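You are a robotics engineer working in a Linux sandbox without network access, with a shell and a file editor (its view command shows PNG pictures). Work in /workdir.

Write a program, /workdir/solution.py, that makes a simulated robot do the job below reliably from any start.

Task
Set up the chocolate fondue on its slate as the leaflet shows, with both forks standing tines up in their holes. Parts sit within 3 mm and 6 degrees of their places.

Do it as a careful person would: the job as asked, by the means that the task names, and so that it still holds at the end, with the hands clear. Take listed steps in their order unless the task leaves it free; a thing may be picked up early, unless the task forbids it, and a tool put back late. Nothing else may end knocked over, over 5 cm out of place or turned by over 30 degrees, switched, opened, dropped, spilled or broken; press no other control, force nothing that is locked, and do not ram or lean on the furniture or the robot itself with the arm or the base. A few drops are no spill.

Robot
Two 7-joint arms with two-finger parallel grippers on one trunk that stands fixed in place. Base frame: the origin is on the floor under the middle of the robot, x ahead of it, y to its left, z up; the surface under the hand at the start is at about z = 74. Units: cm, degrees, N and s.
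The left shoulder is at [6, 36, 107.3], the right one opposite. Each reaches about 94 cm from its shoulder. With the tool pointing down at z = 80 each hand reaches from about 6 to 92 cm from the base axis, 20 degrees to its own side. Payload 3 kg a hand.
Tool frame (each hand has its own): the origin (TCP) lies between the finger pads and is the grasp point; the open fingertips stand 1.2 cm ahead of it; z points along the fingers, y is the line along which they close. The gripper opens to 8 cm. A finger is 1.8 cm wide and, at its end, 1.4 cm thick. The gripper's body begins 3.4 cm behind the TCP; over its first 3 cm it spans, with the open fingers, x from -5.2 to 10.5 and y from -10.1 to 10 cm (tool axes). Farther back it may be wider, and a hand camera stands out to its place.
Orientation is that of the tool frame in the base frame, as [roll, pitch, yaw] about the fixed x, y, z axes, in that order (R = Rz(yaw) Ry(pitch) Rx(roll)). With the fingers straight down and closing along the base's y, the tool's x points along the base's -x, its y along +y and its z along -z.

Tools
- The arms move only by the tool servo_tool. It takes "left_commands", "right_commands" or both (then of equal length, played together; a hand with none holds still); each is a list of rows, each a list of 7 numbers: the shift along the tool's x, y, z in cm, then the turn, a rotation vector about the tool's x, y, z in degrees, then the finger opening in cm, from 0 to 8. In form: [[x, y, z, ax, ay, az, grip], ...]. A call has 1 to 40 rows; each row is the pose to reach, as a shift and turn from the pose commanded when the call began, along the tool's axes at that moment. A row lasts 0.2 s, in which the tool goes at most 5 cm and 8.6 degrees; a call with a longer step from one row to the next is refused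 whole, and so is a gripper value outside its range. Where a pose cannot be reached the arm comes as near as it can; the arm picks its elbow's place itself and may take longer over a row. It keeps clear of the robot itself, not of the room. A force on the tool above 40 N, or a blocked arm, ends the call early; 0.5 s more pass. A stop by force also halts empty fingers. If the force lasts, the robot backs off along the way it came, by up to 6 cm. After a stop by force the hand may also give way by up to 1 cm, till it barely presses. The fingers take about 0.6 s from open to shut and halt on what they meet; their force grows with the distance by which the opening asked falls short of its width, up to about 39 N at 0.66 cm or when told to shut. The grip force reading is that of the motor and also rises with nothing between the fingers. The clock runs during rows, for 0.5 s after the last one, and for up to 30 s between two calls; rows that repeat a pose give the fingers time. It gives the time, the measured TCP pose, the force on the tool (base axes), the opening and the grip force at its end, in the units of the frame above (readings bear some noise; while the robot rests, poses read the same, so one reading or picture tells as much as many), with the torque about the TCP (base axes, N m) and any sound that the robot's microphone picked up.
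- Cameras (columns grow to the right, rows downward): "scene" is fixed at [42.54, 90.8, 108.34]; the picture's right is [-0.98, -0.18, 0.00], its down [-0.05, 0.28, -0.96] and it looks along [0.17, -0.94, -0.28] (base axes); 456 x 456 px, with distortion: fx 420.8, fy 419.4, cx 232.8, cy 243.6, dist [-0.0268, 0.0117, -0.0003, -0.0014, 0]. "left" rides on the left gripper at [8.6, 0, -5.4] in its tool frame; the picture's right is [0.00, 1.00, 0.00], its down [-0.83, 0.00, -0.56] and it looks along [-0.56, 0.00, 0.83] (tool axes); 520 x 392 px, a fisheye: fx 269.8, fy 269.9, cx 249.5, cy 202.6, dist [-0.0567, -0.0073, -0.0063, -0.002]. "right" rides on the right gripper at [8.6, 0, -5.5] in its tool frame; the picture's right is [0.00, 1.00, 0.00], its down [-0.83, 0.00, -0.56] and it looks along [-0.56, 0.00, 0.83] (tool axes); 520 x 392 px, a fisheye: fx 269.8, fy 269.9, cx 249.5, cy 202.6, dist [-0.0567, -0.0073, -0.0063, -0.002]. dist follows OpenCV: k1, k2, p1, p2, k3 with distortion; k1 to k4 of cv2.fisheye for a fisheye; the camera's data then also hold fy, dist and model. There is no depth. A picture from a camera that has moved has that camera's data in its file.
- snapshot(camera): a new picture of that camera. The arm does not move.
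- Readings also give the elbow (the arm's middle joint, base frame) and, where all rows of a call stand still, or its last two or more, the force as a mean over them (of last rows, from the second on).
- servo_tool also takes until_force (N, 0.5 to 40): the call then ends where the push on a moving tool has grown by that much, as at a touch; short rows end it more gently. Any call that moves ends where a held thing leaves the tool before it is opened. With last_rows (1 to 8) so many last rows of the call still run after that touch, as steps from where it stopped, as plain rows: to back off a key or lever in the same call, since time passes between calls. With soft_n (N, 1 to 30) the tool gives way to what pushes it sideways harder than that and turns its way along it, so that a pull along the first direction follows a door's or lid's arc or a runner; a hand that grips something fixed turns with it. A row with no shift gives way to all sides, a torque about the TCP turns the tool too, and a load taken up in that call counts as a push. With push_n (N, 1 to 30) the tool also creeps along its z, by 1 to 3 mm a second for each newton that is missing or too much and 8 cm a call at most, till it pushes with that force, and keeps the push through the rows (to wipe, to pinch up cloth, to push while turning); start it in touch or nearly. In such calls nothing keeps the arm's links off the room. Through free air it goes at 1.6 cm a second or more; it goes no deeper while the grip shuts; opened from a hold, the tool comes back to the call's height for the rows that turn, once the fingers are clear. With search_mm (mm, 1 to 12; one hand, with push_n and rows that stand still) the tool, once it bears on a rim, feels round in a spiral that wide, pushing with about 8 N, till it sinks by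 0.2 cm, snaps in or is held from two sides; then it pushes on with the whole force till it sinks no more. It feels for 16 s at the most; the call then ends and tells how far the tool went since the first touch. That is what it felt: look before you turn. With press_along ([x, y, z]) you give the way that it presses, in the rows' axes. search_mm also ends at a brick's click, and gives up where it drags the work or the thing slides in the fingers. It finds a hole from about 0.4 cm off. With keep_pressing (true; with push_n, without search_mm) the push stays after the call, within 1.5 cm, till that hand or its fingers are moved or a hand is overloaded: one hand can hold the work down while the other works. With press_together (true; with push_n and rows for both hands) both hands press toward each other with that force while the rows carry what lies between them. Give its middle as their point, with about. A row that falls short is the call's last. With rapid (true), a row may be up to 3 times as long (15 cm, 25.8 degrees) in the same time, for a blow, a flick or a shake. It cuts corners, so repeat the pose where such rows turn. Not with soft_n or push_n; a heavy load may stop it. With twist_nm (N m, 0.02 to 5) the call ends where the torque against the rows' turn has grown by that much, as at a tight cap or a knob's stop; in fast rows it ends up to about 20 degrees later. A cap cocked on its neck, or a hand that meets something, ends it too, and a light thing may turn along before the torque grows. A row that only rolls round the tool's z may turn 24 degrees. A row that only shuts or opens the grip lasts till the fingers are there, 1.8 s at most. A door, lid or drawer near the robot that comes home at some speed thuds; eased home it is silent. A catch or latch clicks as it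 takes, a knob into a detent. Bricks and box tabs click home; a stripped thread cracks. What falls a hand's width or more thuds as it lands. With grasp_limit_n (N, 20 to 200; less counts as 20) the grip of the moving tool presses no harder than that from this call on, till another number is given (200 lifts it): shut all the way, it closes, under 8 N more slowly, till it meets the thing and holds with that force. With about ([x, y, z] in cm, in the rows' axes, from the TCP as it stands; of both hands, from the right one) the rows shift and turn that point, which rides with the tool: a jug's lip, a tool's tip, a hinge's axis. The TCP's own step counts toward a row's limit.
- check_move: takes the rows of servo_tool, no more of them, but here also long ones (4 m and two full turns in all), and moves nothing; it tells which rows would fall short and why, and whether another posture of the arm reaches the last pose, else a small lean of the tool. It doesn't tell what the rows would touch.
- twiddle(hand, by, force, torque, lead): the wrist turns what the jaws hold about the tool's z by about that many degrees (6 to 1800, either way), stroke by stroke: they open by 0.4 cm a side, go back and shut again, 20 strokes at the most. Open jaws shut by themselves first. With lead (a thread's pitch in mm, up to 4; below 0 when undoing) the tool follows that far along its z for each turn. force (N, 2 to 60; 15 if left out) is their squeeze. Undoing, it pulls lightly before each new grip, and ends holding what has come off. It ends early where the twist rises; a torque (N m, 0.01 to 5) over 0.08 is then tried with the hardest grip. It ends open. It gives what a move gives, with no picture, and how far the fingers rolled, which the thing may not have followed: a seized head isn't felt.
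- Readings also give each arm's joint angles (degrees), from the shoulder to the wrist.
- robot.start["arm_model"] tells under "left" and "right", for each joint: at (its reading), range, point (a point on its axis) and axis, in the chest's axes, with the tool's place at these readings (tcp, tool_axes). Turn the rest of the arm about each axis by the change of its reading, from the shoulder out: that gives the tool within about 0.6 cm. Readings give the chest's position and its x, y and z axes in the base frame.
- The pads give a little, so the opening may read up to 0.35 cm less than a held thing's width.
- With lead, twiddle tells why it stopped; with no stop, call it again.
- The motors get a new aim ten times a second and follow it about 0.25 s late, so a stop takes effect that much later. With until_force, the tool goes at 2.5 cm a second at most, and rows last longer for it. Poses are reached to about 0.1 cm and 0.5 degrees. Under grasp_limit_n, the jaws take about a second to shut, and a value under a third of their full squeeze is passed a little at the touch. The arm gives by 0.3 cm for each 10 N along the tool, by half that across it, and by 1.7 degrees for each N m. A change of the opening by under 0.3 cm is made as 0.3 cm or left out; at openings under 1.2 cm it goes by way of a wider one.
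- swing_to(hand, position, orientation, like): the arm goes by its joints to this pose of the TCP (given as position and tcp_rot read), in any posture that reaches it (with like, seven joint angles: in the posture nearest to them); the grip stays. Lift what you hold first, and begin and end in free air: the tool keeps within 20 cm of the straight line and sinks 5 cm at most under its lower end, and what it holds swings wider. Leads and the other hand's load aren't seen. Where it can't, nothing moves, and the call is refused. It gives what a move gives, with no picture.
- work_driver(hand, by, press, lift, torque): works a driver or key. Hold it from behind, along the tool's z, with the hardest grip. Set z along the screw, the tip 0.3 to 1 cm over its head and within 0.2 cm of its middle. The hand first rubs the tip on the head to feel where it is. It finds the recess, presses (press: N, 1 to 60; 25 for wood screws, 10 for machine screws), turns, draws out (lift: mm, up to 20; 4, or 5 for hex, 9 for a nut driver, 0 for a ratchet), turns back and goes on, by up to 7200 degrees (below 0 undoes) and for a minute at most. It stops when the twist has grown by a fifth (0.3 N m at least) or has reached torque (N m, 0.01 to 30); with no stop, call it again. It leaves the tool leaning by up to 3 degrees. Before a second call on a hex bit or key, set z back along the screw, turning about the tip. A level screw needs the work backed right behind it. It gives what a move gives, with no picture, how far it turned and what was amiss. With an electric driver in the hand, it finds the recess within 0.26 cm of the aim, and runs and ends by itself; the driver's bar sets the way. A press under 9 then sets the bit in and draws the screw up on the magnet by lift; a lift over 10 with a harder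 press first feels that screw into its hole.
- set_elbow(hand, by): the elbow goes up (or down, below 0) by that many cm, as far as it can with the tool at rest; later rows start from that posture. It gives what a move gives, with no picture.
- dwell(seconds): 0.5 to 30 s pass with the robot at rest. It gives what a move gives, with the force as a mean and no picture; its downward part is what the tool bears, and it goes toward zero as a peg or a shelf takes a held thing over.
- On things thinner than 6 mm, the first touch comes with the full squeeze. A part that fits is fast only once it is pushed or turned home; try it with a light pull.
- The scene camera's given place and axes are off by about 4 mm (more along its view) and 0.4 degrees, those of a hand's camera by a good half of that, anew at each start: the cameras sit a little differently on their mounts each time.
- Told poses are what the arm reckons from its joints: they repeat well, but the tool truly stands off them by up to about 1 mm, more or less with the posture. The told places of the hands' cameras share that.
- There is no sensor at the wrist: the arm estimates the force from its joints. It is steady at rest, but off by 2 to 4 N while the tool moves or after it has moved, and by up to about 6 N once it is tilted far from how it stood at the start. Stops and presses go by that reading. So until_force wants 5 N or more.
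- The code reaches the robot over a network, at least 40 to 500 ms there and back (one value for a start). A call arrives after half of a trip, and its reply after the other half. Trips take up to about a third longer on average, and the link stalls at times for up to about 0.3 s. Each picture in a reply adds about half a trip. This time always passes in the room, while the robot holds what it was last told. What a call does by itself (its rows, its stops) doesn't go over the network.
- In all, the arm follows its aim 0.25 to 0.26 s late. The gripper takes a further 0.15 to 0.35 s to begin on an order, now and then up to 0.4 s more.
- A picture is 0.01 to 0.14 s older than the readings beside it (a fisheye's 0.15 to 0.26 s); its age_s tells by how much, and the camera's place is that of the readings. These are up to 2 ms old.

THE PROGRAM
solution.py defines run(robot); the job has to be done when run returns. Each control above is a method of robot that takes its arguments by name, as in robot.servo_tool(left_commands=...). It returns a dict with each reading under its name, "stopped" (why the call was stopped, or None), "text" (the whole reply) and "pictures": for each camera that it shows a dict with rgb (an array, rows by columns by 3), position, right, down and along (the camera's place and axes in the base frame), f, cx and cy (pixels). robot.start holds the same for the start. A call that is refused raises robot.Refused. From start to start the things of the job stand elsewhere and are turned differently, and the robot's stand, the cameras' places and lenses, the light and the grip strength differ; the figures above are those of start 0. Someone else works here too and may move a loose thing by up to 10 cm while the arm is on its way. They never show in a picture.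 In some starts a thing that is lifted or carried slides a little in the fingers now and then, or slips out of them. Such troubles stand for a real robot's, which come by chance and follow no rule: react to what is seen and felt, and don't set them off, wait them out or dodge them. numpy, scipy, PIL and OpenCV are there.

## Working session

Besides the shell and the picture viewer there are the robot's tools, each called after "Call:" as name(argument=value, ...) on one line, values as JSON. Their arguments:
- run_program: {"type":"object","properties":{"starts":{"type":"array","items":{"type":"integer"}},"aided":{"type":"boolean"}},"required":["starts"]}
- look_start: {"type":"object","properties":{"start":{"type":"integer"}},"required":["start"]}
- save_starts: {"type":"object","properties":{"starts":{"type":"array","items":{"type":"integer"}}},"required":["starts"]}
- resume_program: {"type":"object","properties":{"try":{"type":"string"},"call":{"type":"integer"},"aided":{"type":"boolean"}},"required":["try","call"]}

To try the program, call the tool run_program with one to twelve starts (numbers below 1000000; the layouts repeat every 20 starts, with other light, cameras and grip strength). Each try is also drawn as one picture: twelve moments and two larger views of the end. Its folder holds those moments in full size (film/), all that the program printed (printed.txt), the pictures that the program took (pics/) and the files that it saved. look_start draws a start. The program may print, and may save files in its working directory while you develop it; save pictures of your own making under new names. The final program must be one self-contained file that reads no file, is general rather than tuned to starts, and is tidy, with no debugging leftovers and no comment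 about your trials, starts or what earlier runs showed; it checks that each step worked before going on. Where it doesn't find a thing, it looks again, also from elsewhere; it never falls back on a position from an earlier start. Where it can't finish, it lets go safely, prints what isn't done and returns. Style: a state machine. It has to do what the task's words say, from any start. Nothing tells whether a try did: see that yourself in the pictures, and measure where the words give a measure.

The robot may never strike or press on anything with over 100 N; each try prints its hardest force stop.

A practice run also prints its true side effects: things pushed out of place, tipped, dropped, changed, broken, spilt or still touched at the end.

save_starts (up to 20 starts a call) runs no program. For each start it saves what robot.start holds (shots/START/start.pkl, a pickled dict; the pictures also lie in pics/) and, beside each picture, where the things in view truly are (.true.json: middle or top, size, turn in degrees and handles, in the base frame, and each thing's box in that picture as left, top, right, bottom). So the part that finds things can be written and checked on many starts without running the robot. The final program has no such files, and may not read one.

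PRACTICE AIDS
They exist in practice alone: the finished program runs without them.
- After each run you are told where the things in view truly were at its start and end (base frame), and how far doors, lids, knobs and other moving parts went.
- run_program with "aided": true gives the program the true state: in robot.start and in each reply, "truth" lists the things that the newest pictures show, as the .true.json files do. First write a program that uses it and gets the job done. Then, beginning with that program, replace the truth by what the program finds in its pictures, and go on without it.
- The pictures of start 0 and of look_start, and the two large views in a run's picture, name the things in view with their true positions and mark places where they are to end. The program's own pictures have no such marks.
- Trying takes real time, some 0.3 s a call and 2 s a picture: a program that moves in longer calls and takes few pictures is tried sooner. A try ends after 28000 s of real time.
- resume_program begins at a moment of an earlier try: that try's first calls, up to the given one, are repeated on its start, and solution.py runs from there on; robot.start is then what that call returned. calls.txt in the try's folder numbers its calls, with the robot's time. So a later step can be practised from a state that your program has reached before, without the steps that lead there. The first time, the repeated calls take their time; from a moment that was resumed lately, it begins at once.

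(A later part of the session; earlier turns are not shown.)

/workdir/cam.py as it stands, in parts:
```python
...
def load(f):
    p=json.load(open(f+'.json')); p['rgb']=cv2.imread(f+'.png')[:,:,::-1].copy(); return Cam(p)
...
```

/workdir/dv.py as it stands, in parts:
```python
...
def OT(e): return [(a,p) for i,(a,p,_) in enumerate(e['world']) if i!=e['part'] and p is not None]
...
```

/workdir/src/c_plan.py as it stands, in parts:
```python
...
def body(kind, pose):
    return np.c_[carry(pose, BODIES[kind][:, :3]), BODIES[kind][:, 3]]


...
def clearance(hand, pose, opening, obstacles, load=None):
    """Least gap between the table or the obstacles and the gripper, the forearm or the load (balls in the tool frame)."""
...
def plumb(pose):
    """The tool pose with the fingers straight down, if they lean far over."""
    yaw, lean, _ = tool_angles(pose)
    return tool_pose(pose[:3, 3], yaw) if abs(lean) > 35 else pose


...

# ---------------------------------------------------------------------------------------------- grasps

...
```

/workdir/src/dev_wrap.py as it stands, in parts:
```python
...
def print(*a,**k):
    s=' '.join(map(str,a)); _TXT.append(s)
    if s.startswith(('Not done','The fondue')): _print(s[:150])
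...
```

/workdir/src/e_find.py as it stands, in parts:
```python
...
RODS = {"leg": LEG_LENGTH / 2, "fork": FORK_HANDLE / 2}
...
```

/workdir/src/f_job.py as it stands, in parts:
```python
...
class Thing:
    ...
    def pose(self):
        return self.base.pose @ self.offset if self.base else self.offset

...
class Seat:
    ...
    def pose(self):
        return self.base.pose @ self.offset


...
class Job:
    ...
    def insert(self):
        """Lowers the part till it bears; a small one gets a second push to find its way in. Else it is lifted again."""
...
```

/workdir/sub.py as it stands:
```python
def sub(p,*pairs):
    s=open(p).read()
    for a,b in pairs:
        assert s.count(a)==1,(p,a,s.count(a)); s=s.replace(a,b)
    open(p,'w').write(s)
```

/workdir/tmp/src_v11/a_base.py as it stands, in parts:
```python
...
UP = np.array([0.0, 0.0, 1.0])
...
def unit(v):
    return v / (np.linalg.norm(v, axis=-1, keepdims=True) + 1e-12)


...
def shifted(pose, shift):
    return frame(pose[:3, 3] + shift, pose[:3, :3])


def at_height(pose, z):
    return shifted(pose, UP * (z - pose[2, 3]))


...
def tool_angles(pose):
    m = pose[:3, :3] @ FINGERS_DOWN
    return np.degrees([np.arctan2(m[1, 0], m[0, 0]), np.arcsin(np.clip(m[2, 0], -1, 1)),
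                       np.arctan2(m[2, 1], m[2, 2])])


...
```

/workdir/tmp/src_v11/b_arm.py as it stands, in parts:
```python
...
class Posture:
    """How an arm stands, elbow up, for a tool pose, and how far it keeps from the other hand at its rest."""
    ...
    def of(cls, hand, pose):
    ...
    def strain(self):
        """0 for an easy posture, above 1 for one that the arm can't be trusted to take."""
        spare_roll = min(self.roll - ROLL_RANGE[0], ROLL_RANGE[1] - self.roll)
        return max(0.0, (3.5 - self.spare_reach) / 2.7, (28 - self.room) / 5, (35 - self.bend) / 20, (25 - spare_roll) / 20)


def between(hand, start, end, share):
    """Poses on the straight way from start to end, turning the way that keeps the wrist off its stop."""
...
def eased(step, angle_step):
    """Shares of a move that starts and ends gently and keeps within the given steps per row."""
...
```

```bash
cd /workdir && cat > rt.py <<'P'
exec(open('dv.py').read()); exec(open('src/f_job.py').read())
import glob
def route2(hand,start,end,opening,obstacles,load,pen,bows,bw):
    low = min(start[2, 3], end[2, 3]); liked=low
    side = np.cross(UP, unit((end[:3, 3] - start[:3, 3]) * (1, 1, 0)))
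    lane = sorted((start[1, 3], end[1, 3]))
    options = sorted((abs(height - liked) + bw * abs(bow)+p, height, bow,m)
                     for height in liked + np.arange(0, 30, 1.5) for bow in bows for m,p in pen)
    for _, height, bow,margin in options:
            across = [at_height(pose, max(height, pose[2, 3])) for pose in (start, end)]
            if bow:
                middle = shifted(between(hand, *across, lambda *_: [0.5])[0], bow * side)
                if not lane[0] - 4 < middle[1, 3] < lane[1] + 4: continue
                across.insert(1, middle)
            poses = across + [pose for a, b in zip(across, across[1:]) for pose in between(hand, a, b, eased(1.5, 8))]
            if (all(Posture.of(hand, pose).strain() < 1.2 for pose in poses)
                    and all(clearance(hand, pose, opening, obstacles, load) > margin for pose in poses)):
                return height-low,bow,margin
    return (99,0,0)
R={}
for d in sorted(glob.glob('runs/014*')+glob.glob('runs/012*[367]')):
    try: L=pickle.load(open(d+'/log.pkl','rb'))
    except Exception as x: continue
    for e,n in zip(L,L[1:]):
        if e['tag']=='lift' and n['tag']=='align' and e['kind'] in RODS and abs(tool_angles(n['pose'])[1])<35:
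            obs=np.vstack([e['clutter']]+[body(*w) for w in OT(e)]); load=body(e['kind'],e['hold'])
            r=[route2(e['hand'],e['pose'],n['pose'],e['width'],obs,load,*a) for a in ((((2,0),(1,100),(.4,200)),(0,7,-7,14,-14),.4),(((2,0),(1,3),(.4,40)),(0,4,-4,8,-8,14,-14),.2))]
            print(d[5:],e['kind'],r)
P
time python rt.py
```

```text
012_start3 leg [(np.float64(1.5), 14, 2), (np.float64(1.5), 14, 2)]
012_start3 leg [(np.float64(9.0), 7, 2), (np.float64(7.5), 14, 2)]
012_start3 leg [(np.float64(0.0), 0, 2), (np.float64(0.0), 0, 2)]
012_start3 fork [(np.float64(3.0), 0, 2), (np.float64(0.0), 0, 1)]
012_start6 leg [(np.float64(6.0), 0, 2), (np.float64(0.0), 0, 1)]
012_start6 fork [(np.float64(1.5), 0, 2), (np.float64(1.5), 0, 2)]
012_start7 leg [(np.float64(1.5), 14, 2), (np.float64(1.5), 8, 2)]
012_start7 leg [(np.float64(7.5), 0, 2), (np.float64(0.0), 14, 1)]
012_start7 fork [(np.float64(1.5), 0, 2), (np.float64(1.5), 0, 2)]
014_start0 leg [(np.float64(0.0), 0, 2), (np.float64(0.0), 0, 2)]
014_start10 leg [(np.float64(7.5), 0, 2), (np.float64(0.0), 8, 1)]
014_start10 leg [(np.float64(9.0), 0, 2), (np.float64(9.0), 0, 2)]
014_start10 leg [(np.float64(7.5), 0, 2), (np.float64(0.0), 14, 1)]
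014_start10 fork [(np.float64(1.5), 0, 2), (np.float64(1.5), 0, 2)]
014_start10 fork [(np.float64(13.5), 0, 2), (np.float64(1.5), 4, 2)]
014_start11 leg [(np.float64(1.5), 14, 2), (np.float64(1.5), 14, 2)]
014_start11 leg [(np.float64(9.0), 7, 2), (np.float64(7.5), 8, 2)]
014_start11 leg [(np.float64(7.5), 7, 2), (np.float64(7.5), 8, 2)]
014_start11 fork [(np.float64(1.5), -7, 2), (np.float64(1.5), -8, 2)]
014_start12 leg [(np.float64(1.5), 7, 2), (np.float64(1.5), 4, 2)]
014_start12 leg [(np.float64(6.0), 0, 2), (np.float64(6.0), 0, 2)]
014_start12 leg [(np.float64(7.5), 7, 2), (np.float64(7.5), 4, 2)]
014_start12 fork [(np.float64(1.5), 0, 2), (np.float64(1.5), 0, 2)]
014_start12 fork [(np.float64(1.5), 0, 2), (np.float64(1.5), 0, 2)]
014_start13 leg [(np.float64(1.5), 0, 2), (np.float64(1.5), 0, 2)]
014_start13 leg [(np.float64(6.0), 0, 2), (np.float64(0.0), 0, 1)]
014_start13 leg [(np.float64(1.5), 0, 2), (np.float64(1.5), 0, 2)]
014_start13 fork [(np.float64(1.5), 0, 2), (np.float64(1.5), 0, 2)]
014_start13 fork [(np.float64(1.5), 0, 2), (np.float64(1.5), 0, 2)]
014_start4 leg [(np.float64(1.5), 14, 2), (np.float64(1.5), 14, 2)]
014_start4 leg [(np.float64(7.5), 0, 2), (np.float64(0.0), 8, 1)]
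014_start4 leg [(np.float64(9.0), 7, 2), (np.float64(7.5), 8, 2)]
014_start4 fork [(np.float64(12.0), 0, 2), (np.float64(1.5), -4, 2)]
014_start4 fork [(np.float64(1.5), 0, 2), (np.float64(1.5), 0, 2)]
014_start8 leg [(np.float64(1.5), 7, 2), (np.float64(1.5), 4, 2)]
014_start9 leg [(np.float64(1.5), 7, 2), (np.float64(1.5), 8, 2)]
real	0m12.650s
user	0m12.410s
sys	0m0.208s
```

```bash
cd /workdir && python - <<'P'
from sub import sub
s=open('src/c_plan.py').read()
old=s[s.index('    options = sorted((abs(height - liked)'):s.index('# ---------------------------------------------------------------------------------------------- grasps')]
new='''    margins = {2.0: 0, 1.2: 30 if load is None else 3, 0.4: 60}
    options = sorted((abs(height - liked) + 0.2 * abs(bow) + margins[margin], height, bow, margin)
                     for height in liked + np.arange(-21, 30, 1.5) if height >= low
                     for bow in (0, 4, -4, 8, -8, 14, -14) for margin in margins)
    for _, height, bow, margin in options:
        first, last = (at_height(pose, max(height, pose[2, 3])) for pose in (start, end))
        across = [plumb(first), plumb(last)] if tilts else [first, last]
        if bow:
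            middle = shifted(between(hand, *across, lambda *_: [0.5])[0], bow * side)
            if not lane[0] - 4 < middle[1, 3] < lane[1] + 4:
                continue
            across.insert(1, middle)
        way = [start, first, *across, last, end]
        poses = [first] + [pose for a, b in zip(way[1:-2], way[2:-1]) for pose in between(hand, a, b, eased(1.5, 6))]
        if (all(Posture.of(hand, pose).strain() < 1.2 for pose in poses)
                and all(clearance(hand, pose, opening, obstacles, load) > margin for pose in poses)):
            return [b for a, b in zip(way, way[1:]) if not np.allclose(a, b)]
    return None


'''
sub('src/c_plan.py',(old,new))
P
sed -n '/^def plumb/,/^# ---.*grasps/p' src/c_plan.py; grep -n "no clear way" -B6 runs/014_start10/dev.txt | cut -c1-170;  grep -n "no clear way" -B6 runs/012_start7/dev.txt | cut -c1-170
```

```text
def plumb(pose):
    """The tool pose with the fingers straight down, if they lean far over."""
    yaw, lean, _ = tool_angles(pose)
    return tool_pose(pose[:3, 3], yaw) if abs(lean) > 35 else pose


def route(hand, start, end, opening, obstacles, load=None):
    """Waypoints from start to end: up, across and down. An empty hand passes high above things, a load stays low."""
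    tilts = abs(tool_angles(start)[1] - tool_angles(end)[1]) > 35
    low = min(start[2, 3], end[2, 3])
    liked = max(low, CRUISE) if load is None else low
    side = np.cross(UP, unit((end[:3, 3] - start[:3, 3]) * (1, 1, 0)))
    lane = sorted((start[1, 3], end[1, 3]))
    margins = {2.0: 0, 1.2: 30 if load is None else 3, 0.4: 60}
    options = sorted((abs(height - liked) + 0.2 * abs(bow) + margins[margin], height, bow, margin)
                     for height in liked + np.arange(-21, 30, 1.5) if height >= low
                     for bow in (0, 4, -4, 8, -8, 14, -14) for margin in margins)
    for _, height, bow, margin in options:
        first, last = (at_height(pose, max(height, pose[2, 3])) for pose in (start, end))
        across = [plumb(first), plumb(last)] if tilts else [first, last]
        if bow:
            middle = shifted(between(hand, *across, lambda *_: [0.5])[0], bow * side)
            if not lane[0] - 4 < middle[1, 3] < lane[1] + 4:
                continue
            across.insert(1, middle)
        way = [start, first, *across, last, end]
        poses = [first] + [pose for a, b in zip(way[1:-2], way[2:-1]) for pose in between(hand, a, b, eased(1.5, 6))]
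        if (all(Posture.of(hand, pose).strain() < 1.2 for pose in poses)
                and all(clearance(hand, pose, opening, obstacles, load) > margin for pose in poses)):
            return [b for a, b in zip(way, way[1:]) if not np.allclose(a, b)]
    return None


# ---------------------------------------------------------------------------------------------- grasps
316-    [84] audit candle s0.00/0 [0. 0. 0. 0. 0. 0.]
317-    [84] audit leg s0.00/0 [0. 0. 0. 0. 0. 0.]
318-    cpu 12.0
319-choose fork 2 t582.3
320-    plan fork 2 right [ 81.2  -11.01  75.2 ] [-87.09 -15.     0.  ] [ -1.01 -15.     0.  ] 2.9
321-approach fork 2 t582.3
322:    SETBACK no clear way
222-    [61] measure_base slate s0.71/200 [ 0.06  0.07  0.06 -0.01 -0.03 -0.08]
223-    [61] check leg s0.62/62 [ 0.09  0.03  0.01  0.24 -0.2  -0.  ]
224-    truth [([60.9, 3.5, 79.0], -165.0, 0, [75.1, 82.9])] [61.13  3.54 75.1 ]
225-choose leg 2 t436.2
226-    plan leg 3 left [ 64.47 -19.16  75.7 ] [-17.58   8.     0.  ] [-52.72   8.     0.  ] 2.2
227-approach leg 3 t436.2
228:    SETBACK no clear way
```

```bash
cd /workdir && sed -i 's/if height >= low$/if height > low - 1.4/' src/c_plan.py && grep -n "low - 1.4" src/c_plan.py && sed -i 's/^DROP=.*/DROP={}/' src/dev_wrap.py && ./build.sh dev && cp -r src tmp/src_v12
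```

```text
116:                     for height in liked + np.arange(-21, 30, 1.5) if height > low - 1.4
```

Call:
run_program(starts=[131,132,133,134,135,136,137,138,139,140,141,142], aided=true)

```text
start 131: the program ran to its end; ended at 396 s after 216 calls; force stops 0; side effects: none; picture: runs/015_start131/film.png
truly, at the start (base frame, cm): fondue slate middle [68.7, -2.4, 75.0], turned 26.0 degrees; warmer leg middle [55.7, -27.6, 79.6], turned -69.0 degrees; warmer leg middle [57.7, -32.8, 79.6], turned -69.0 degrees; warmer leg middle [51.5, -32.2, 79.6], turned -69.0 degrees; fondue fork middle [60.8, -25.6, 83.3], turned -69.0 degrees; fondue fork middle [62.8, -30.8, 83.3], turned -69.0 degrees; warmer candle middle [48.1, -5.5, 74.9], turned 1.0 degrees; warmer ring middle [48.1, 10.0, 74.5], turned -5.0 degrees; fondue pot middle [75.1, 16.7, 76.9], turned 89.0 degrees; fork holder middle [56.7, -30.2, 75.3], turned -69.0 degrees; grooved post middle [66.0, -52.4, 82.1], turned 90.0 degrees; grooved post middle [71.0, -48.4, 82.1], turned 180.0 degrees; grooved post middle [76.0, -52.4, 82.1], turned 90.0 degrees; post holder middle [73.5, -50.4, 75.2], turned -90.0 degrees; grooved post middle [81.0, -48.4, 82.1], turned 90.0 degrees
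truly, at the end (base frame, cm): fondue slate middle [68.7, -2.4, 75.0], turned 26.0 degrees; warmer leg middle [69.4, -6.5, 79.0], turned -3.0 degrees; warmer leg middle [61.4, -5.9, 79.0], turned -34.0 degrees; warmer leg middle [65.9, 0.7, 79.0], turned -34.0 degrees; fondue fork middle [74.7, 4.4, 82.7], turned -154.0 degrees; fondue fork middle [77.7, -1.9, 82.7], turned -154.0 degrees; warmer candle middle [65.6, -3.9, 76.3], turned 24.0 degrees; warmer ring middle [65.6, -3.9, 82.5], turned -94.0 degrees; fondue pot middle [66.8, -6.4, 85.2], turned 26.0 degrees; fork holder middle [56.6, -30.2, 75.3], turned -69.0 degrees; grooved post middle [66.0, -52.4, 82.1], turned 90.0 degrees; grooved post middle [71.0, -48.4, 82.1], turned 180.0 degrees
The fondue is set up.

start 132: the program ran to its end; ended at 402 s after 221 calls; force stops 0; side effects: none; picture: runs/015_start132/film.png
truly, at the start (base frame, cm): fondue slate middle [73.4, 14.0, 75.0], turned 175.0 degrees; warmer leg middle [61.2, -8.1, 79.6], turned -101.0 degrees; warmer leg middle [60.1, -13.6, 79.6], turned -101.0 degrees; warmer leg middle [55.3, -9.8, 79.6], turned -101.0 degrees; fondue fork middle [66.6, -9.1, 83.3], turned -101.0 degrees; fondue fork middle [65.5, -14.6, 83.3], turned -101.0 degrees; warmer candle middle [57.1, -0.2, 74.9], turned 55.0 degrees; warmer ring middle [53.0, 25.1, 74.5], turned -86.0 degrees; fondue pot middle [73.4, 35.1, 76.9], turned 121.0 degrees; fork holder middle [60.7, -10.8, 75.3], turned -101.0 degrees; grooved post middle [71.0, -32.4, 82.1], turned 90.0 degrees; grooved post middle [76.0, -28.4, 82.1], turned 180.0 degrees; grooved post middle [81.0, -32.4, 82.1], turned 90.0 degrees; post holder middle [78.5, -30.4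, 75.2], turned -90.0 degrees; grooved post middle [86.0, -28.4, 82.1], turned 90.0 degrees; chimney cap middle [68.3, -41.8, 75.0], turned -90.0 degrees
truly, at the end (base frame, cm): fondue slate middle [73.4, 14.0, 75.0], turned 175.0 degrees; warmer leg middle [81.4, 13.3, 79.0], turned -65.0 degrees; warmer leg middle [74.9, 17.9, 79.0], turned -170.0 degrees; warmer leg middle [74.2, 10.0, 79.0], turned -125.0 degrees; fondue fork middle [64.8, 11.4, 82.7], turned -5.0 degrees; fondue fork middle [65.5, 18.3, 82.7], turned -6.0 degrees; warmer candle middle [76.8, 13.7, 76.3], turned 96.0 degrees; warmer ring middle [76.9, 13.7, 82.5], turned -66.0 degrees; fondue pot middle [77.3, 16.2, 85.2], turned 173.0 degrees; grooved post middle [71.0, -32.4, 82.1], turned 90.0 degrees; chimney cap middle [68.3, -41.8, 75.0], turned -90.0 degrees; grooved post middle [76.0, -28.4, 82.1], turned 180.0 degrees
The fondue is set up.

start 133: the program ran to its end; ended at 552 s after 244 calls; force stops 0; side effects: none; picture: runs/015_start133/film.png
truly, at the start (base frame, cm): fondue slate middle [60.6, 11.6, 75.0], turned -25.0 degrees; warmer leg middle [65.2, -5.0, 79.6], turned -96.0 degrees; warmer leg middle [64.6, -10.5, 79.6], turned -96.0 degrees; warmer leg middle [59.4, -7.2, 79.6], turned -96.0 degrees; fondue fork middle [70.7, -5.6, 83.3], turned -96.0 degrees; fondue fork middle [70.0, -11.2, 83.3], turned -96.0 degrees; warmer candle middle [43.7, 7.3, 74.9], turned -5.0 degrees; warmer ring middle [51.9, 34.0, 74.5], turned 25.0 degrees; fondue pot middle [72.8, 32.8, 76.9], turned 96.0 degrees; grooved post middle [71.0, -28.4, 82.1], turned 180.0 degrees; grooved post middle [66.0, -32.4, 82.1], turned 90.0 degrees; fork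 holder middle [64.9, -7.8, 75.3], turned -96.0 degrees; grooved post middle [76.0, -32.4, 82.1], turned 90.0 degrees; grooved post middle [81.0, -28.4, 82.1], turned 90.0 degrees; post holder middle [73.5, -30.4, 75.2], turned -90.0 degrees; lamp roof middle [83.5, -17.2, 77.3], turned -92.0 degrees
truly, at the end (base frame, cm): fondue slate middle [60.6, 11.6, 75.0], turned -25.0 degrees; warmer leg middle [53.2, 15.0, 79.0], turned 155.0 degrees; warmer leg middle [57.8, 8.5, 79.0], turned 80.0 degrees; warmer leg middle [61.2, 15.7, 79.0], turned -25.0 degrees; fondue fork middle [69.6, 11.3, 82.7], turned -25.0 degrees; fondue fork middle [66.6, 4.9, 82.7], turned 155.0 degrees; warmer candle middle [57.5, 13.1, 76.3], turned 15.0 degrees; warmer ring middle [57.4, 13.1, 82.5], turned -25.0 degrees; fondue pot middle [56.3, 10.8, 85.2], turned -25.0 degrees; grooved post middle [66.0, -32.4, 82.1], turned 90.0 degrees; chimney cap middle [63.3, -41.8, 75.0], turned -90.0 degrees; grooved post middle [71.0, -28.4, 82.1], turned 180.0 degrees; grooved post middle [76.0, -32.4, 82.1], turned 90.0 degrees; amber pane middle [69.1, -56.3, 80.8], turned -90.0 degrees
The fondue is set up.

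start 134: the program ran to its end; ended at 487 s after 219 calls; force stops 0; side effects: none; picture: runs/015_start134/film.png
truly, at the start (base frame, cm): fondue slate middle [63.2, -4.9, 75.0], turned 162.0 degrees; warmer leg middle [66.3, -20.3, 79.6], turned -79.0 degrees; warmer leg middle [67.4, -25.8, 79.6], turned -79.0 degrees; warmer leg middle [61.4, -24.1, 79.6], turned -79.0 degrees; fondue fork middle [71.7, -19.3, 83.3], turned -79.0 degrees; fondue fork middle [72.8, -24.8, 83.3], turned -79.0 degrees; warmer candle middle [49.3, -25.4, 74.9], turned 134.0 degrees; warmer ring middle [49.5, 19.2, 74.5], turned 96.0 degrees; fondue pot middle [70.7, 14.7, 76.9], turned -100.0 degrees; fork holder middle [66.8, -23.1, 75.3], turned -79.0 degrees; grooved post middle [71.0, -48.4, 82.1], turned 180.0 degrees; grooved post middle [66.0, -52.4, 82.1], turned 90.0 degrees; fondue leaflet middle [93.5, -2.2, 87.3], turned -90.0 degrees; grooved post middle [76.0, -52.4, 82.1], turned 90.0 degrees; grooved post middle [81.0, -48.4, 82.1], turned 90.0 degrees
truly, at the end (base frame, cm): fondue slate middle [63.2, -4.9, 75.0], turned 162.0 degrees; warmer leg middle [65.6, -1.4, 79.0], turned 42.0 degrees; warmer leg middle [70.9, -7.4, 79.0], turned -78.0 degrees; warmer leg middle [63.1, -9.1, 79.0], turned -48.0 degrees; fondue fork middle [54.2, -5.6, 82.7], turned 162.0 degrees; fondue fork middle [56.4, 1.0, 82.7], turned 161.0 degrees; warmer candle middle [66.6, -5.9, 76.3], turned 180.0 degrees; warmer ring middle [66.5, -6.0, 82.5], turned 42.0 degrees; fondue pot middle [67.3, -3.5, 85.2], turned 162.0 degrees; grooved post middle [66.0, -52.4, 82.1], turned 90.0 degrees; grooved post middle [71.0, -48.4, 82.1], turned 180.0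 degrees; fork holder middle [66.8, -23.1, 75.3], turned -79.0 degrees
The fondue is set up.

start 135: the program ran to its end; ended at 451 s after 212 calls; force stops 0; side effects: none; picture: runs/015_start135/film.png
truly, at the start (base frame, cm): fondue slate middle [67.5, -2.7, 75.0], turned -90.0 degrees; warmer leg middle [61.0, -19.4, 79.6], turned -78.0 degrees; warmer leg middle [62.2, -24.9, 79.6], turned -78.0 degrees; warmer leg middle [56.2, -23.3, 79.6], turned -78.0 degrees; fondue fork middle [66.4, -18.2, 83.3], turned -78.0 degrees; fondue fork middle [67.6, -23.7, 83.3], turned -78.0 degrees; warmer candle middle [80.1, -13.2, 74.9], turned -64.0 degrees; warmer ring middle [51.8, 6.5, 74.5], turned 86.0 degrees; fondue pot middle [73.9, 19.7, 76.9], turned 43.0 degrees; fork holder middle [61.6, -22.2, 75.3], turned -78.0 degrees; grooved post middle [71.0, -47.4, 82.1], turned 90.0 degrees; grooved post middle [76.0, -43.4, 82.1], turned 180.0 degrees; grooved post middle [81.0, -47.4, 82.1], turned 90.0 degrees; post holder middle [78.5, -45.4, 75.2], turned -90.0 degrees; grooved post middle [86.0, -43.4, 82.1], turned 90.0 degrees; chimney cap middle [68.3, -56.8, 75.0], turned -90.0 degrees
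truly, at the end (base frame, cm): fondue slate middle [67.5, -2.7, 75.0], turned -90.0 degrees; warmer leg middle [63.5, -1.5, 79.0], turned 45.0 degrees; warmer leg middle [67.5, 5.4, 79.0], turned -60.0 degrees; warmer leg middle [71.5, -1.5, 79.0], turned -45.0 degrees; fondue fork middle [71.0, -11.0, 82.7], turned -90.0 degrees; fondue fork middle [64.0, -10.9, 82.7], turned -90.0 degrees; warmer candle middle [67.5, 0.8, 76.3], turned -110.0 degrees; warmer ring middle [67.6, 0.8, 82.5], turned 30.0 degrees; fondue pot middle [65.0, 0.7, 85.2], turned -88.0 degrees; fork holder middle [61.6, -22.1, 75.3], turned -78.0 degrees; grooved post middle [71.0, -47.4, 82.1], turned 90.0 degrees
The fondue is set up.

start 136: the program ran to its end; ended at 591 s after 282 calls; force stops 0; side effects: none; picture: runs/015_start136/film.png
truly, at the start (base frame, cm): fondue slate middle [71.2, 0.4, 75.0], turned -89.0 degrees; warmer leg middle [61.1, -17.2, 79.6], turned -74.0 degrees; warmer leg middle [62.6, -22.6, 79.6], turned -74.0 degrees; warmer leg middle [56.5, -21.4, 79.6], turned -74.0 degrees; fondue fork middle [66.4, -15.7, 83.3], turned -74.0 degrees; fondue fork middle [67.9, -21.1, 83.3], turned -74.0 degrees; warmer candle middle [54.7, 7.7, 74.9], turned -127.0 degrees; warmer ring middle [55.0, 24.5, 74.5], turned 21.0 degrees; fondue pot middle [74.0, 25.9, 76.9], turned 19.0 degrees; fork holder middle [61.8, -19.9, 75.3], turned -74.0 degrees; grooved post middle [76.0, -38.4, 82.1], turned 180.0 degrees; grooved post middle [71.0, -42.4, 82.1], turned 90.0 degrees; grooved post middle [81.0, -42.4, 82.1], turned 90.0 degrees; grooved post middle [86.0, -38.4, 82.1], turned 90.0 degrees; post holder middle [78.5, -40.4,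 75.2], turned -90.0 degrees; fondue leaflet middle [101.4, 6.2, 87.3], turned -80.0 degrees
truly, at the end (base frame, cm): fondue slate middle [71.2, 0.4, 75.0], turned -89.0 degrees; warmer leg middle [71.1, 8.5, 79.0], turned -104.0 degrees; warmer leg middle [67.2, 1.6, 79.0], turned -74.0 degrees; warmer leg middle [75.2, 1.7, 79.0], turned 76.0 degrees; fondue fork middle [74.8, -7.8, 82.7], turned -89.0 degrees; fondue fork middle [67.8, -7.9, 82.7], turned -90.0 degrees; warmer candle middle [71.3, 3.9, 76.3], turned -125.0 degrees; warmer ring middle [71.2, 4.0, 82.5], turned 31.0 degrees; fondue pot middle [68.5, 4.0, 85.2], turned -89.0 degrees; grooved post middle [71.0, -42.4, 82.1], turned 90.0 degrees; fork holder middle [61.8, -19.7, 75.3], turned -75.0 degrees; grooved post middle [76.0, -38.4, 82.1], turned 180.0 degrees
The fondue is set up.

start 137: the program ran to its end; ended at 434 s after 226 calls; force stops 0; side effects: none; picture: runs/015_start137/film.png
truly, at the start (base frame, cm): fondue slate middle [71.2, -2.8, 75.0], turned 67.0 degrees; warmer leg middle [65.3, -23.0, 79.6], turned -68.0 degrees; warmer leg middle [67.4, -28.1, 79.6], turned -68.0 degrees; warmer leg middle [61.3, -27.6, 79.6], turned -68.0 degrees; fondue fork middle [70.4, -20.9, 83.3], turned -68.0 degrees; fondue fork middle [72.5, -26.1, 83.3], turned -68.0 degrees; warmer candle middle [55.6, -10.0, 74.9], turned 156.0 degrees; warmer ring middle [53.6, 18.6, 74.5], turned -87.0 degrees; fondue pot middle [76.5, 21.8, 76.9], turned 143.0 degrees; grooved post middle [76.0, -43.4, 82.1], turned 180.0 degrees; grooved post middle [71.0, -47.4, 82.1], turned 90.0 degrees; fork holder middle [66.4, -25.5, 75.3], turned -68.0 degrees; grooved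 post middle [81.0, -47.4, 82.1], turned 90.0 degrees; grooved post middle [86.0, -43.4, 82.1], turned 90.0 degrees; post holder middle [78.5, -45.4, 75.2], turned -90.0 degrees; lamp roof middle [88.5, -32.2, 77.3], turned -92.0 degrees
truly, at the end (base frame, cm): fondue slate middle [71.2, -2.8, 75.0], turned 67.0 degrees; warmer leg middle [68.0, -10.3, 79.0], turned -69.0 degrees; warmer leg middle [67.0, -2.3, 79.0], turned -38.0 degrees; fondue fork middle [71.3, 6.2, 82.7], turned -114.0 degrees; fondue fork middle [77.7, 3.4, 82.7], turned -113.0 degrees; warmer candle middle [69.8, -6.1, 76.3], turned 133.0 degrees; warmer ring middle [69.9, -6.0, 82.5], turned -53.0 degrees; fondue pot middle [72.2, -7.2, 85.2], turned 65.0 degrees; grooved post middle [71.0, -47.4, 82.1], turned 90.0 degrees; fork holder middle [66.4, -25.6, 75.3], turned -68.0 degrees
The fondue is set up.

start 138: the program ran to its end; ended at 432 s after 234 calls; force stops 0; side effects: none; picture: runs/015_start138/film.png
truly, at the start (base frame, cm): fondue slate middle [65.5, -4.6, 75.0], turned 44.0 degrees; warmer leg middle [59.3, -22.5, 79.6], turned -108.0 degrees; warmer leg middle [57.5, -27.8, 79.6], turned -108.0 degrees; warmer leg middle [53.2, -23.4, 79.6], turned -108.0 degrees; fondue fork middle [64.5, -24.2, 83.3], turned -108.0 degrees; fondue fork middle [62.8, -29.5, 83.3], turned -108.0 degrees; warmer candle middle [45.5, -1.6, 74.9], turned 5.0 degrees; warmer ring middle [51.0, 15.6, 74.5], turned 176.0 degrees; fondue pot middle [68.1, 16.7, 76.9], turned -74.0 degrees; fork holder middle [58.4, -25.1, 75.3], turned -108.0 degrees; grooved post middle [71.0, -48.4, 82.1], turned 180.0 degrees; grooved post middle [66.0, -52.4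, 82.1], turned 90.0 degrees; grooved post middle [76.0, -52.4, 82.1], turned 90.0 degrees; grooved post middle [81.0, -48.4, 82.1], turned 90.0 degrees; post holder middle [73.5, -50.4, 75.2], turned -90.0 degrees; lamp roof middle [83.5, -37.2, 77.3], turned -92.0 degrees
truly, at the end (base frame, cm): fondue slate middle [65.5, -4.6, 75.0], turned 44.0 degrees; warmer leg middle [59.8, -10.3, 79.0], turned 75.0 degrees; warmer leg middle [67.5, -8.3, 79.0], turned -49.0 degrees; warmer leg middle [61.9, -2.6, 79.0], turned -31.0 degrees; fondue fork middle [69.0, 3.7, 82.7], turned -136.0 degrees; fondue fork middle [73.9, -1.4, 82.7], turned -135.0 degrees; warmer candle middle [63.1, -7.1, 76.3], turned -1.0 degrees; warmer ring middle [63.1, -7.1, 82.5], turned 165.0 degrees; fondue pot middle [64.9, -9.0, 85.2], turned 42.0 degrees; fork holder middle [58.4, -25.0, 75.3], turned -109.0 degrees; grooved post middle [66.0, -52.4, 82.1], turned 90.0 degrees; grooved post middle [71.0, -48.4, 82.1], turned 180.0 degrees
The fondue is set up.

start 139: the program ran to its end; ended at 445 s after 229 calls; force stops 0; side effects: none; picture: runs/015_start139/film.png
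truly, at the start (base frame, cm): fondue slate middle [66.2, 10.8, 75.0], turned -88.0 degrees; warmer leg middle [72.3, -6.8, 79.6], turned -83.0 degrees; warmer leg middle [72.9, -12.4, 79.6], turned -83.0 degrees; warmer leg middle [67.1, -10.3, 79.6], turned -83.0 degrees; fondue fork middle [77.7, -6.2, 83.3], turned -83.0 degrees; fondue fork middle [78.4, -11.7, 83.3], turned -83.0 degrees; warmer candle middle [57.2, -4.5, 74.9], turned -175.0 degrees; warmer ring middle [59.3, 32.4, 74.5], turned 93.0 degrees; fondue pot middle [77.7, 33.9, 76.9], turned -84.0 degrees; grooved post middle [71.0, -32.4, 82.1], turned 90.0 degrees; grooved post middle [76.0, -28.4, 82.1], turned 180.0 degrees; fork holder middle [72.6, -9.6, 75.3], turned -83.0 degrees; grooved post middle [81.0, -32.4, 82.1], turned 90.0 degrees; chimney cap middle [68.3, -41.8, 75.0], turned -90.0 degrees; post holder middle [78.5, -30.4, 75.2], turned -90.0 degrees
truly, at the end (base frame, cm): fondue slate middle [66.2, 10.8, 75.0], turned -88.0 degrees; warmer leg middle [66.0, 18.9, 79.0], turned -149.0 degrees; warmer leg middle [62.2, 11.9, 79.0], turned -73.0 degrees; warmer leg middle [70.2, 12.1, 79.0], turned -133.0 degrees; fondue fork middle [63.0, 2.4, 82.7], turned -89.0 degrees; fondue fork middle [70.0, 2.7, 82.7], turned -89.0 degrees; warmer candle middle [66.1, 14.3, 76.3], turned -139.0 degrees; warmer ring middle [66.2, 14.3, 82.5], turned 31.0 degrees; fondue pot middle [63.6, 14.2, 85.2], turned -89.0 degrees; grooved post middle [71.0, -32.4, 82.1], turned 90.0 degrees; chimney cap middle [68.3, -41.8, 75.0], turned -90.0 degrees; grooved post middle [76.0, -28.4, 82.1], turned 180.0 degrees
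The fondue is set up.

start 140: the program ran to its end; ended at 434 s after 206 calls; force stops 0; side effects: none; picture: runs/015_start140/film.png
truly, at the start (base frame, cm): fondue slate middle [69.2, 9.4, 75.0], turned -32.0 degrees; warmer leg middle [60.9, -7.2, 79.6], turned -75.0 degrees; warmer leg middle [62.3, -12.6, 79.6], turned -75.0 degrees; warmer leg middle [56.3, -11.3, 79.6], turned -75.0 degrees; fondue fork middle [66.3, -5.8, 83.3], turned -75.0 degrees; fondue fork middle [67.7, -11.3, 83.3], turned -75.0 degrees; warmer candle middle [47.4, 6.8, 74.9], turned 64.0 degrees; warmer ring middle [51.9, 32.3, 74.5], turned -15.0 degrees; fondue pot middle [70.8, 29.6, 76.9], turned 97.0 degrees; fork holder middle [61.6, -9.9, 75.3], turned -75.0 degrees; grooved post middle [66.0, -37.4, 82.1], turned 90.0 degrees; grooved post middle [71.0, -33.4, 82.1], turned 180.0 degrees; grooved post middle [76.0, -37.4, 82.1], turned 90.0 degrees; grooved post middle [81.0, -33.4, 82.1], turned 90.0 degrees; post holder middle [73.5, -35.4, 75.2], turned -90.0 degrees; chimney cap middle [63.3, -46.8, 75.0], turned -90.0 degrees
truly, at the end (base frame, cm): fondue slate middle [69.2, 9.4, 75.0], turned -32.0 degrees; warmer leg middle [62.4, 13.7, 79.0], turned 178.0 degrees; warmer leg middle [66.1, 6.6, 79.0], turned 177.0 degrees; warmer leg middle [70.3, 13.4, 79.0], turned -122.0 degrees; fondue fork middle [78.1, 7.9, 82.7], turned -32.0 degrees; fondue fork middle [74.4, 2.0, 82.7], turned -33.0 degrees; warmer candle middle [66.2, 11.3, 76.3], turned 65.0 degrees; warmer ring middle [66.3, 11.3, 82.5], turned -32.0 degrees; fondue pot middle [64.7, 9.2, 85.2], turned -39.0 degrees; grooved post middle [66.0, -37.4, 82.1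], turned 90.0 degrees; grooved post middle [71.0, -33.4, 82.1], turned 180.0 degrees; chimney cap middle [63.3, -46.8, 75.0], turned -90.0 degrees; grooved post middle [76.0, -37.4, 82.1], turned 90.0 degrees
The fondue is set up.

start 141: the program ran to its end; ended at 425 s after 218 calls; force stops 0; side effects: none; picture: runs/015_start141/film.png
truly, at the start (base frame, cm): fondue slate middle [61.0, 1.1, 75.0], turned 158.0 degrees; warmer leg middle [66.4, -15.9, 79.6], turned -118.0 degrees; warmer leg middle [63.8, -20.9, 79.6], turned -118.0 degrees; warmer leg middle [60.3, -15.8, 79.6], turned -118.0 degrees; fondue fork middle [71.3, -18.5, 83.3], turned -118.0 degrees; fondue fork middle [68.7, -23.5, 83.3], turned -118.0 degrees; warmer candle middle [81.7, -0.9, 74.9], turned 73.0 degrees; warmer ring middle [55.4, 20.8, 74.5], turned -115.0 degrees; fondue pot middle [76.0, 20.9, 76.9], turned 86.0 degrees; fork holder middle [65.1, -18.4, 75.3], turned -118.0 degrees; grooved post middle [71.0, -42.4, 82.1], turned 90.0 degrees; grooved post middle [76.0, -38.4, 82.1], turned 180.0 degrees; grooved post middle [81.0, -42.4, 82.1], turned 90.0 degrees; post holder middle [78.5, -40.4, 75.2], turned -90.0 degrees; grooved post middle [86.0, -38.4, 82.1], turned 90.0 degrees; chimney cap middle [68.3, -51.8, 75.0], turned -90.0 degrees
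truly, at the end (base frame, cm): fondue slate middle [61.0, 1.1, 75.0], turned 158.0 degrees; warmer leg middle [68.6, -1.9, 79.0], turned -82.0 degrees; warmer leg middle [63.6, 4.4, 79.0], turned -175.0 degrees; warmer leg middle [60.7, -3.0, 79.0], turned -37.0 degrees; fondue fork middle [52.0, 0.9, 82.7], turned 158.0 degrees; fondue fork middle [54.6, 7.4, 82.7], turned 158.0 degrees; warmer candle middle [64.4, -0.2, 76.3], turned 133.0 degrees; warmer ring middle [64.3, -0.2, 82.5], turned -82.0 degrees; fondue pot middle [65.3, 2.2, 85.2], turned 157.0 degrees; grooved post middle [71.0, -42.4, 82.1], turned 90.0 degrees; grooved post middle [76.0, -38.4, 82.1], turned 180.0 degrees; fork holder middle [65.2, -18.4, 75.3], turned -118.0 degrees
The fondue is set up.

start 142: the program ran to its end; ended at 507 s after 232 calls; force stops 0; side effects: none; picture: runs/015_start142/film.png
truly, at the start (base frame, cm): fondue slate middle [65.0, 0.8, 75.0], turned -79.0 degrees; warmer leg middle [63.7, -17.6, 79.6], turned -106.0 degrees; warmer leg middle [62.2, -23.0, 79.6], turned -106.0 degrees; warmer leg middle [57.7, -18.8, 79.6], turned -106.0 degrees; fondue fork middle [69.0, -19.2, 83.3], turned -106.0 degrees; fondue fork middle [67.4, -24.5, 83.3], turned -106.0 degrees; warmer candle middle [50.7, -8.4, 74.9], turned 14.0 degrees; warmer ring middle [50.7, 24.4, 74.5], turned -112.0 degrees; fondue pot middle [70.3, 21.9, 76.9], turned -175.0 degrees; fork holder middle [62.9, -20.3, 75.3], turned -106.0 degrees; grooved post middle [66.0, -42.4, 82.1], turned 90.0 degrees; grooved post middle [71.0, -38.4, 82.1], turned 180.0 degrees; grooved post middle [76.0, -42.4, 82.1], turned 90.0 degrees; fondue leaflet middle [92.8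, 6.4, 87.3], turned -89.0 degrees; grooved post middle [81.0, -38.4, 82.1], turned 90.0 degrees
truly, at the end (base frame, cm): fondue slate middle [65.0, 0.8, 75.0], turned -79.0 degrees; warmer leg middle [63.5, 8.7, 79.0], turned -156.0 degrees; warmer leg middle [60.8, 1.2, 79.0], turned -65.0 degrees; warmer leg middle [68.7, 2.7, 79.0], turned -34.0 degrees; fondue fork middle [70.0, -6.7, 82.7], turned -79.0 degrees; fondue fork middle [63.1, -8.0, 82.7], turned -79.0 degrees; warmer candle middle [64.4, 4.3, 76.3], turned 28.0 degrees; warmer ring middle [64.3, 4.3, 82.5], turned -79.0 degrees; fondue pot middle [61.8, 3.7, 85.2], turned -79.0 degrees; grooved post middle [66.0, -42.4, 82.1], turned 90.0 degrees; grooved post middle [71.0, -38.4, 82.1], turned 180.0 degrees; fork holder middle [62.9, -20.3, 75.3], turned -106.0 degrees; chimney cap middle [63.3, -51.8, 75.0], turned -90.0 degrees; grooved post middle [76.0, -42.4, 82.1], turned 90.0 degrees
The fondue is set up.
```

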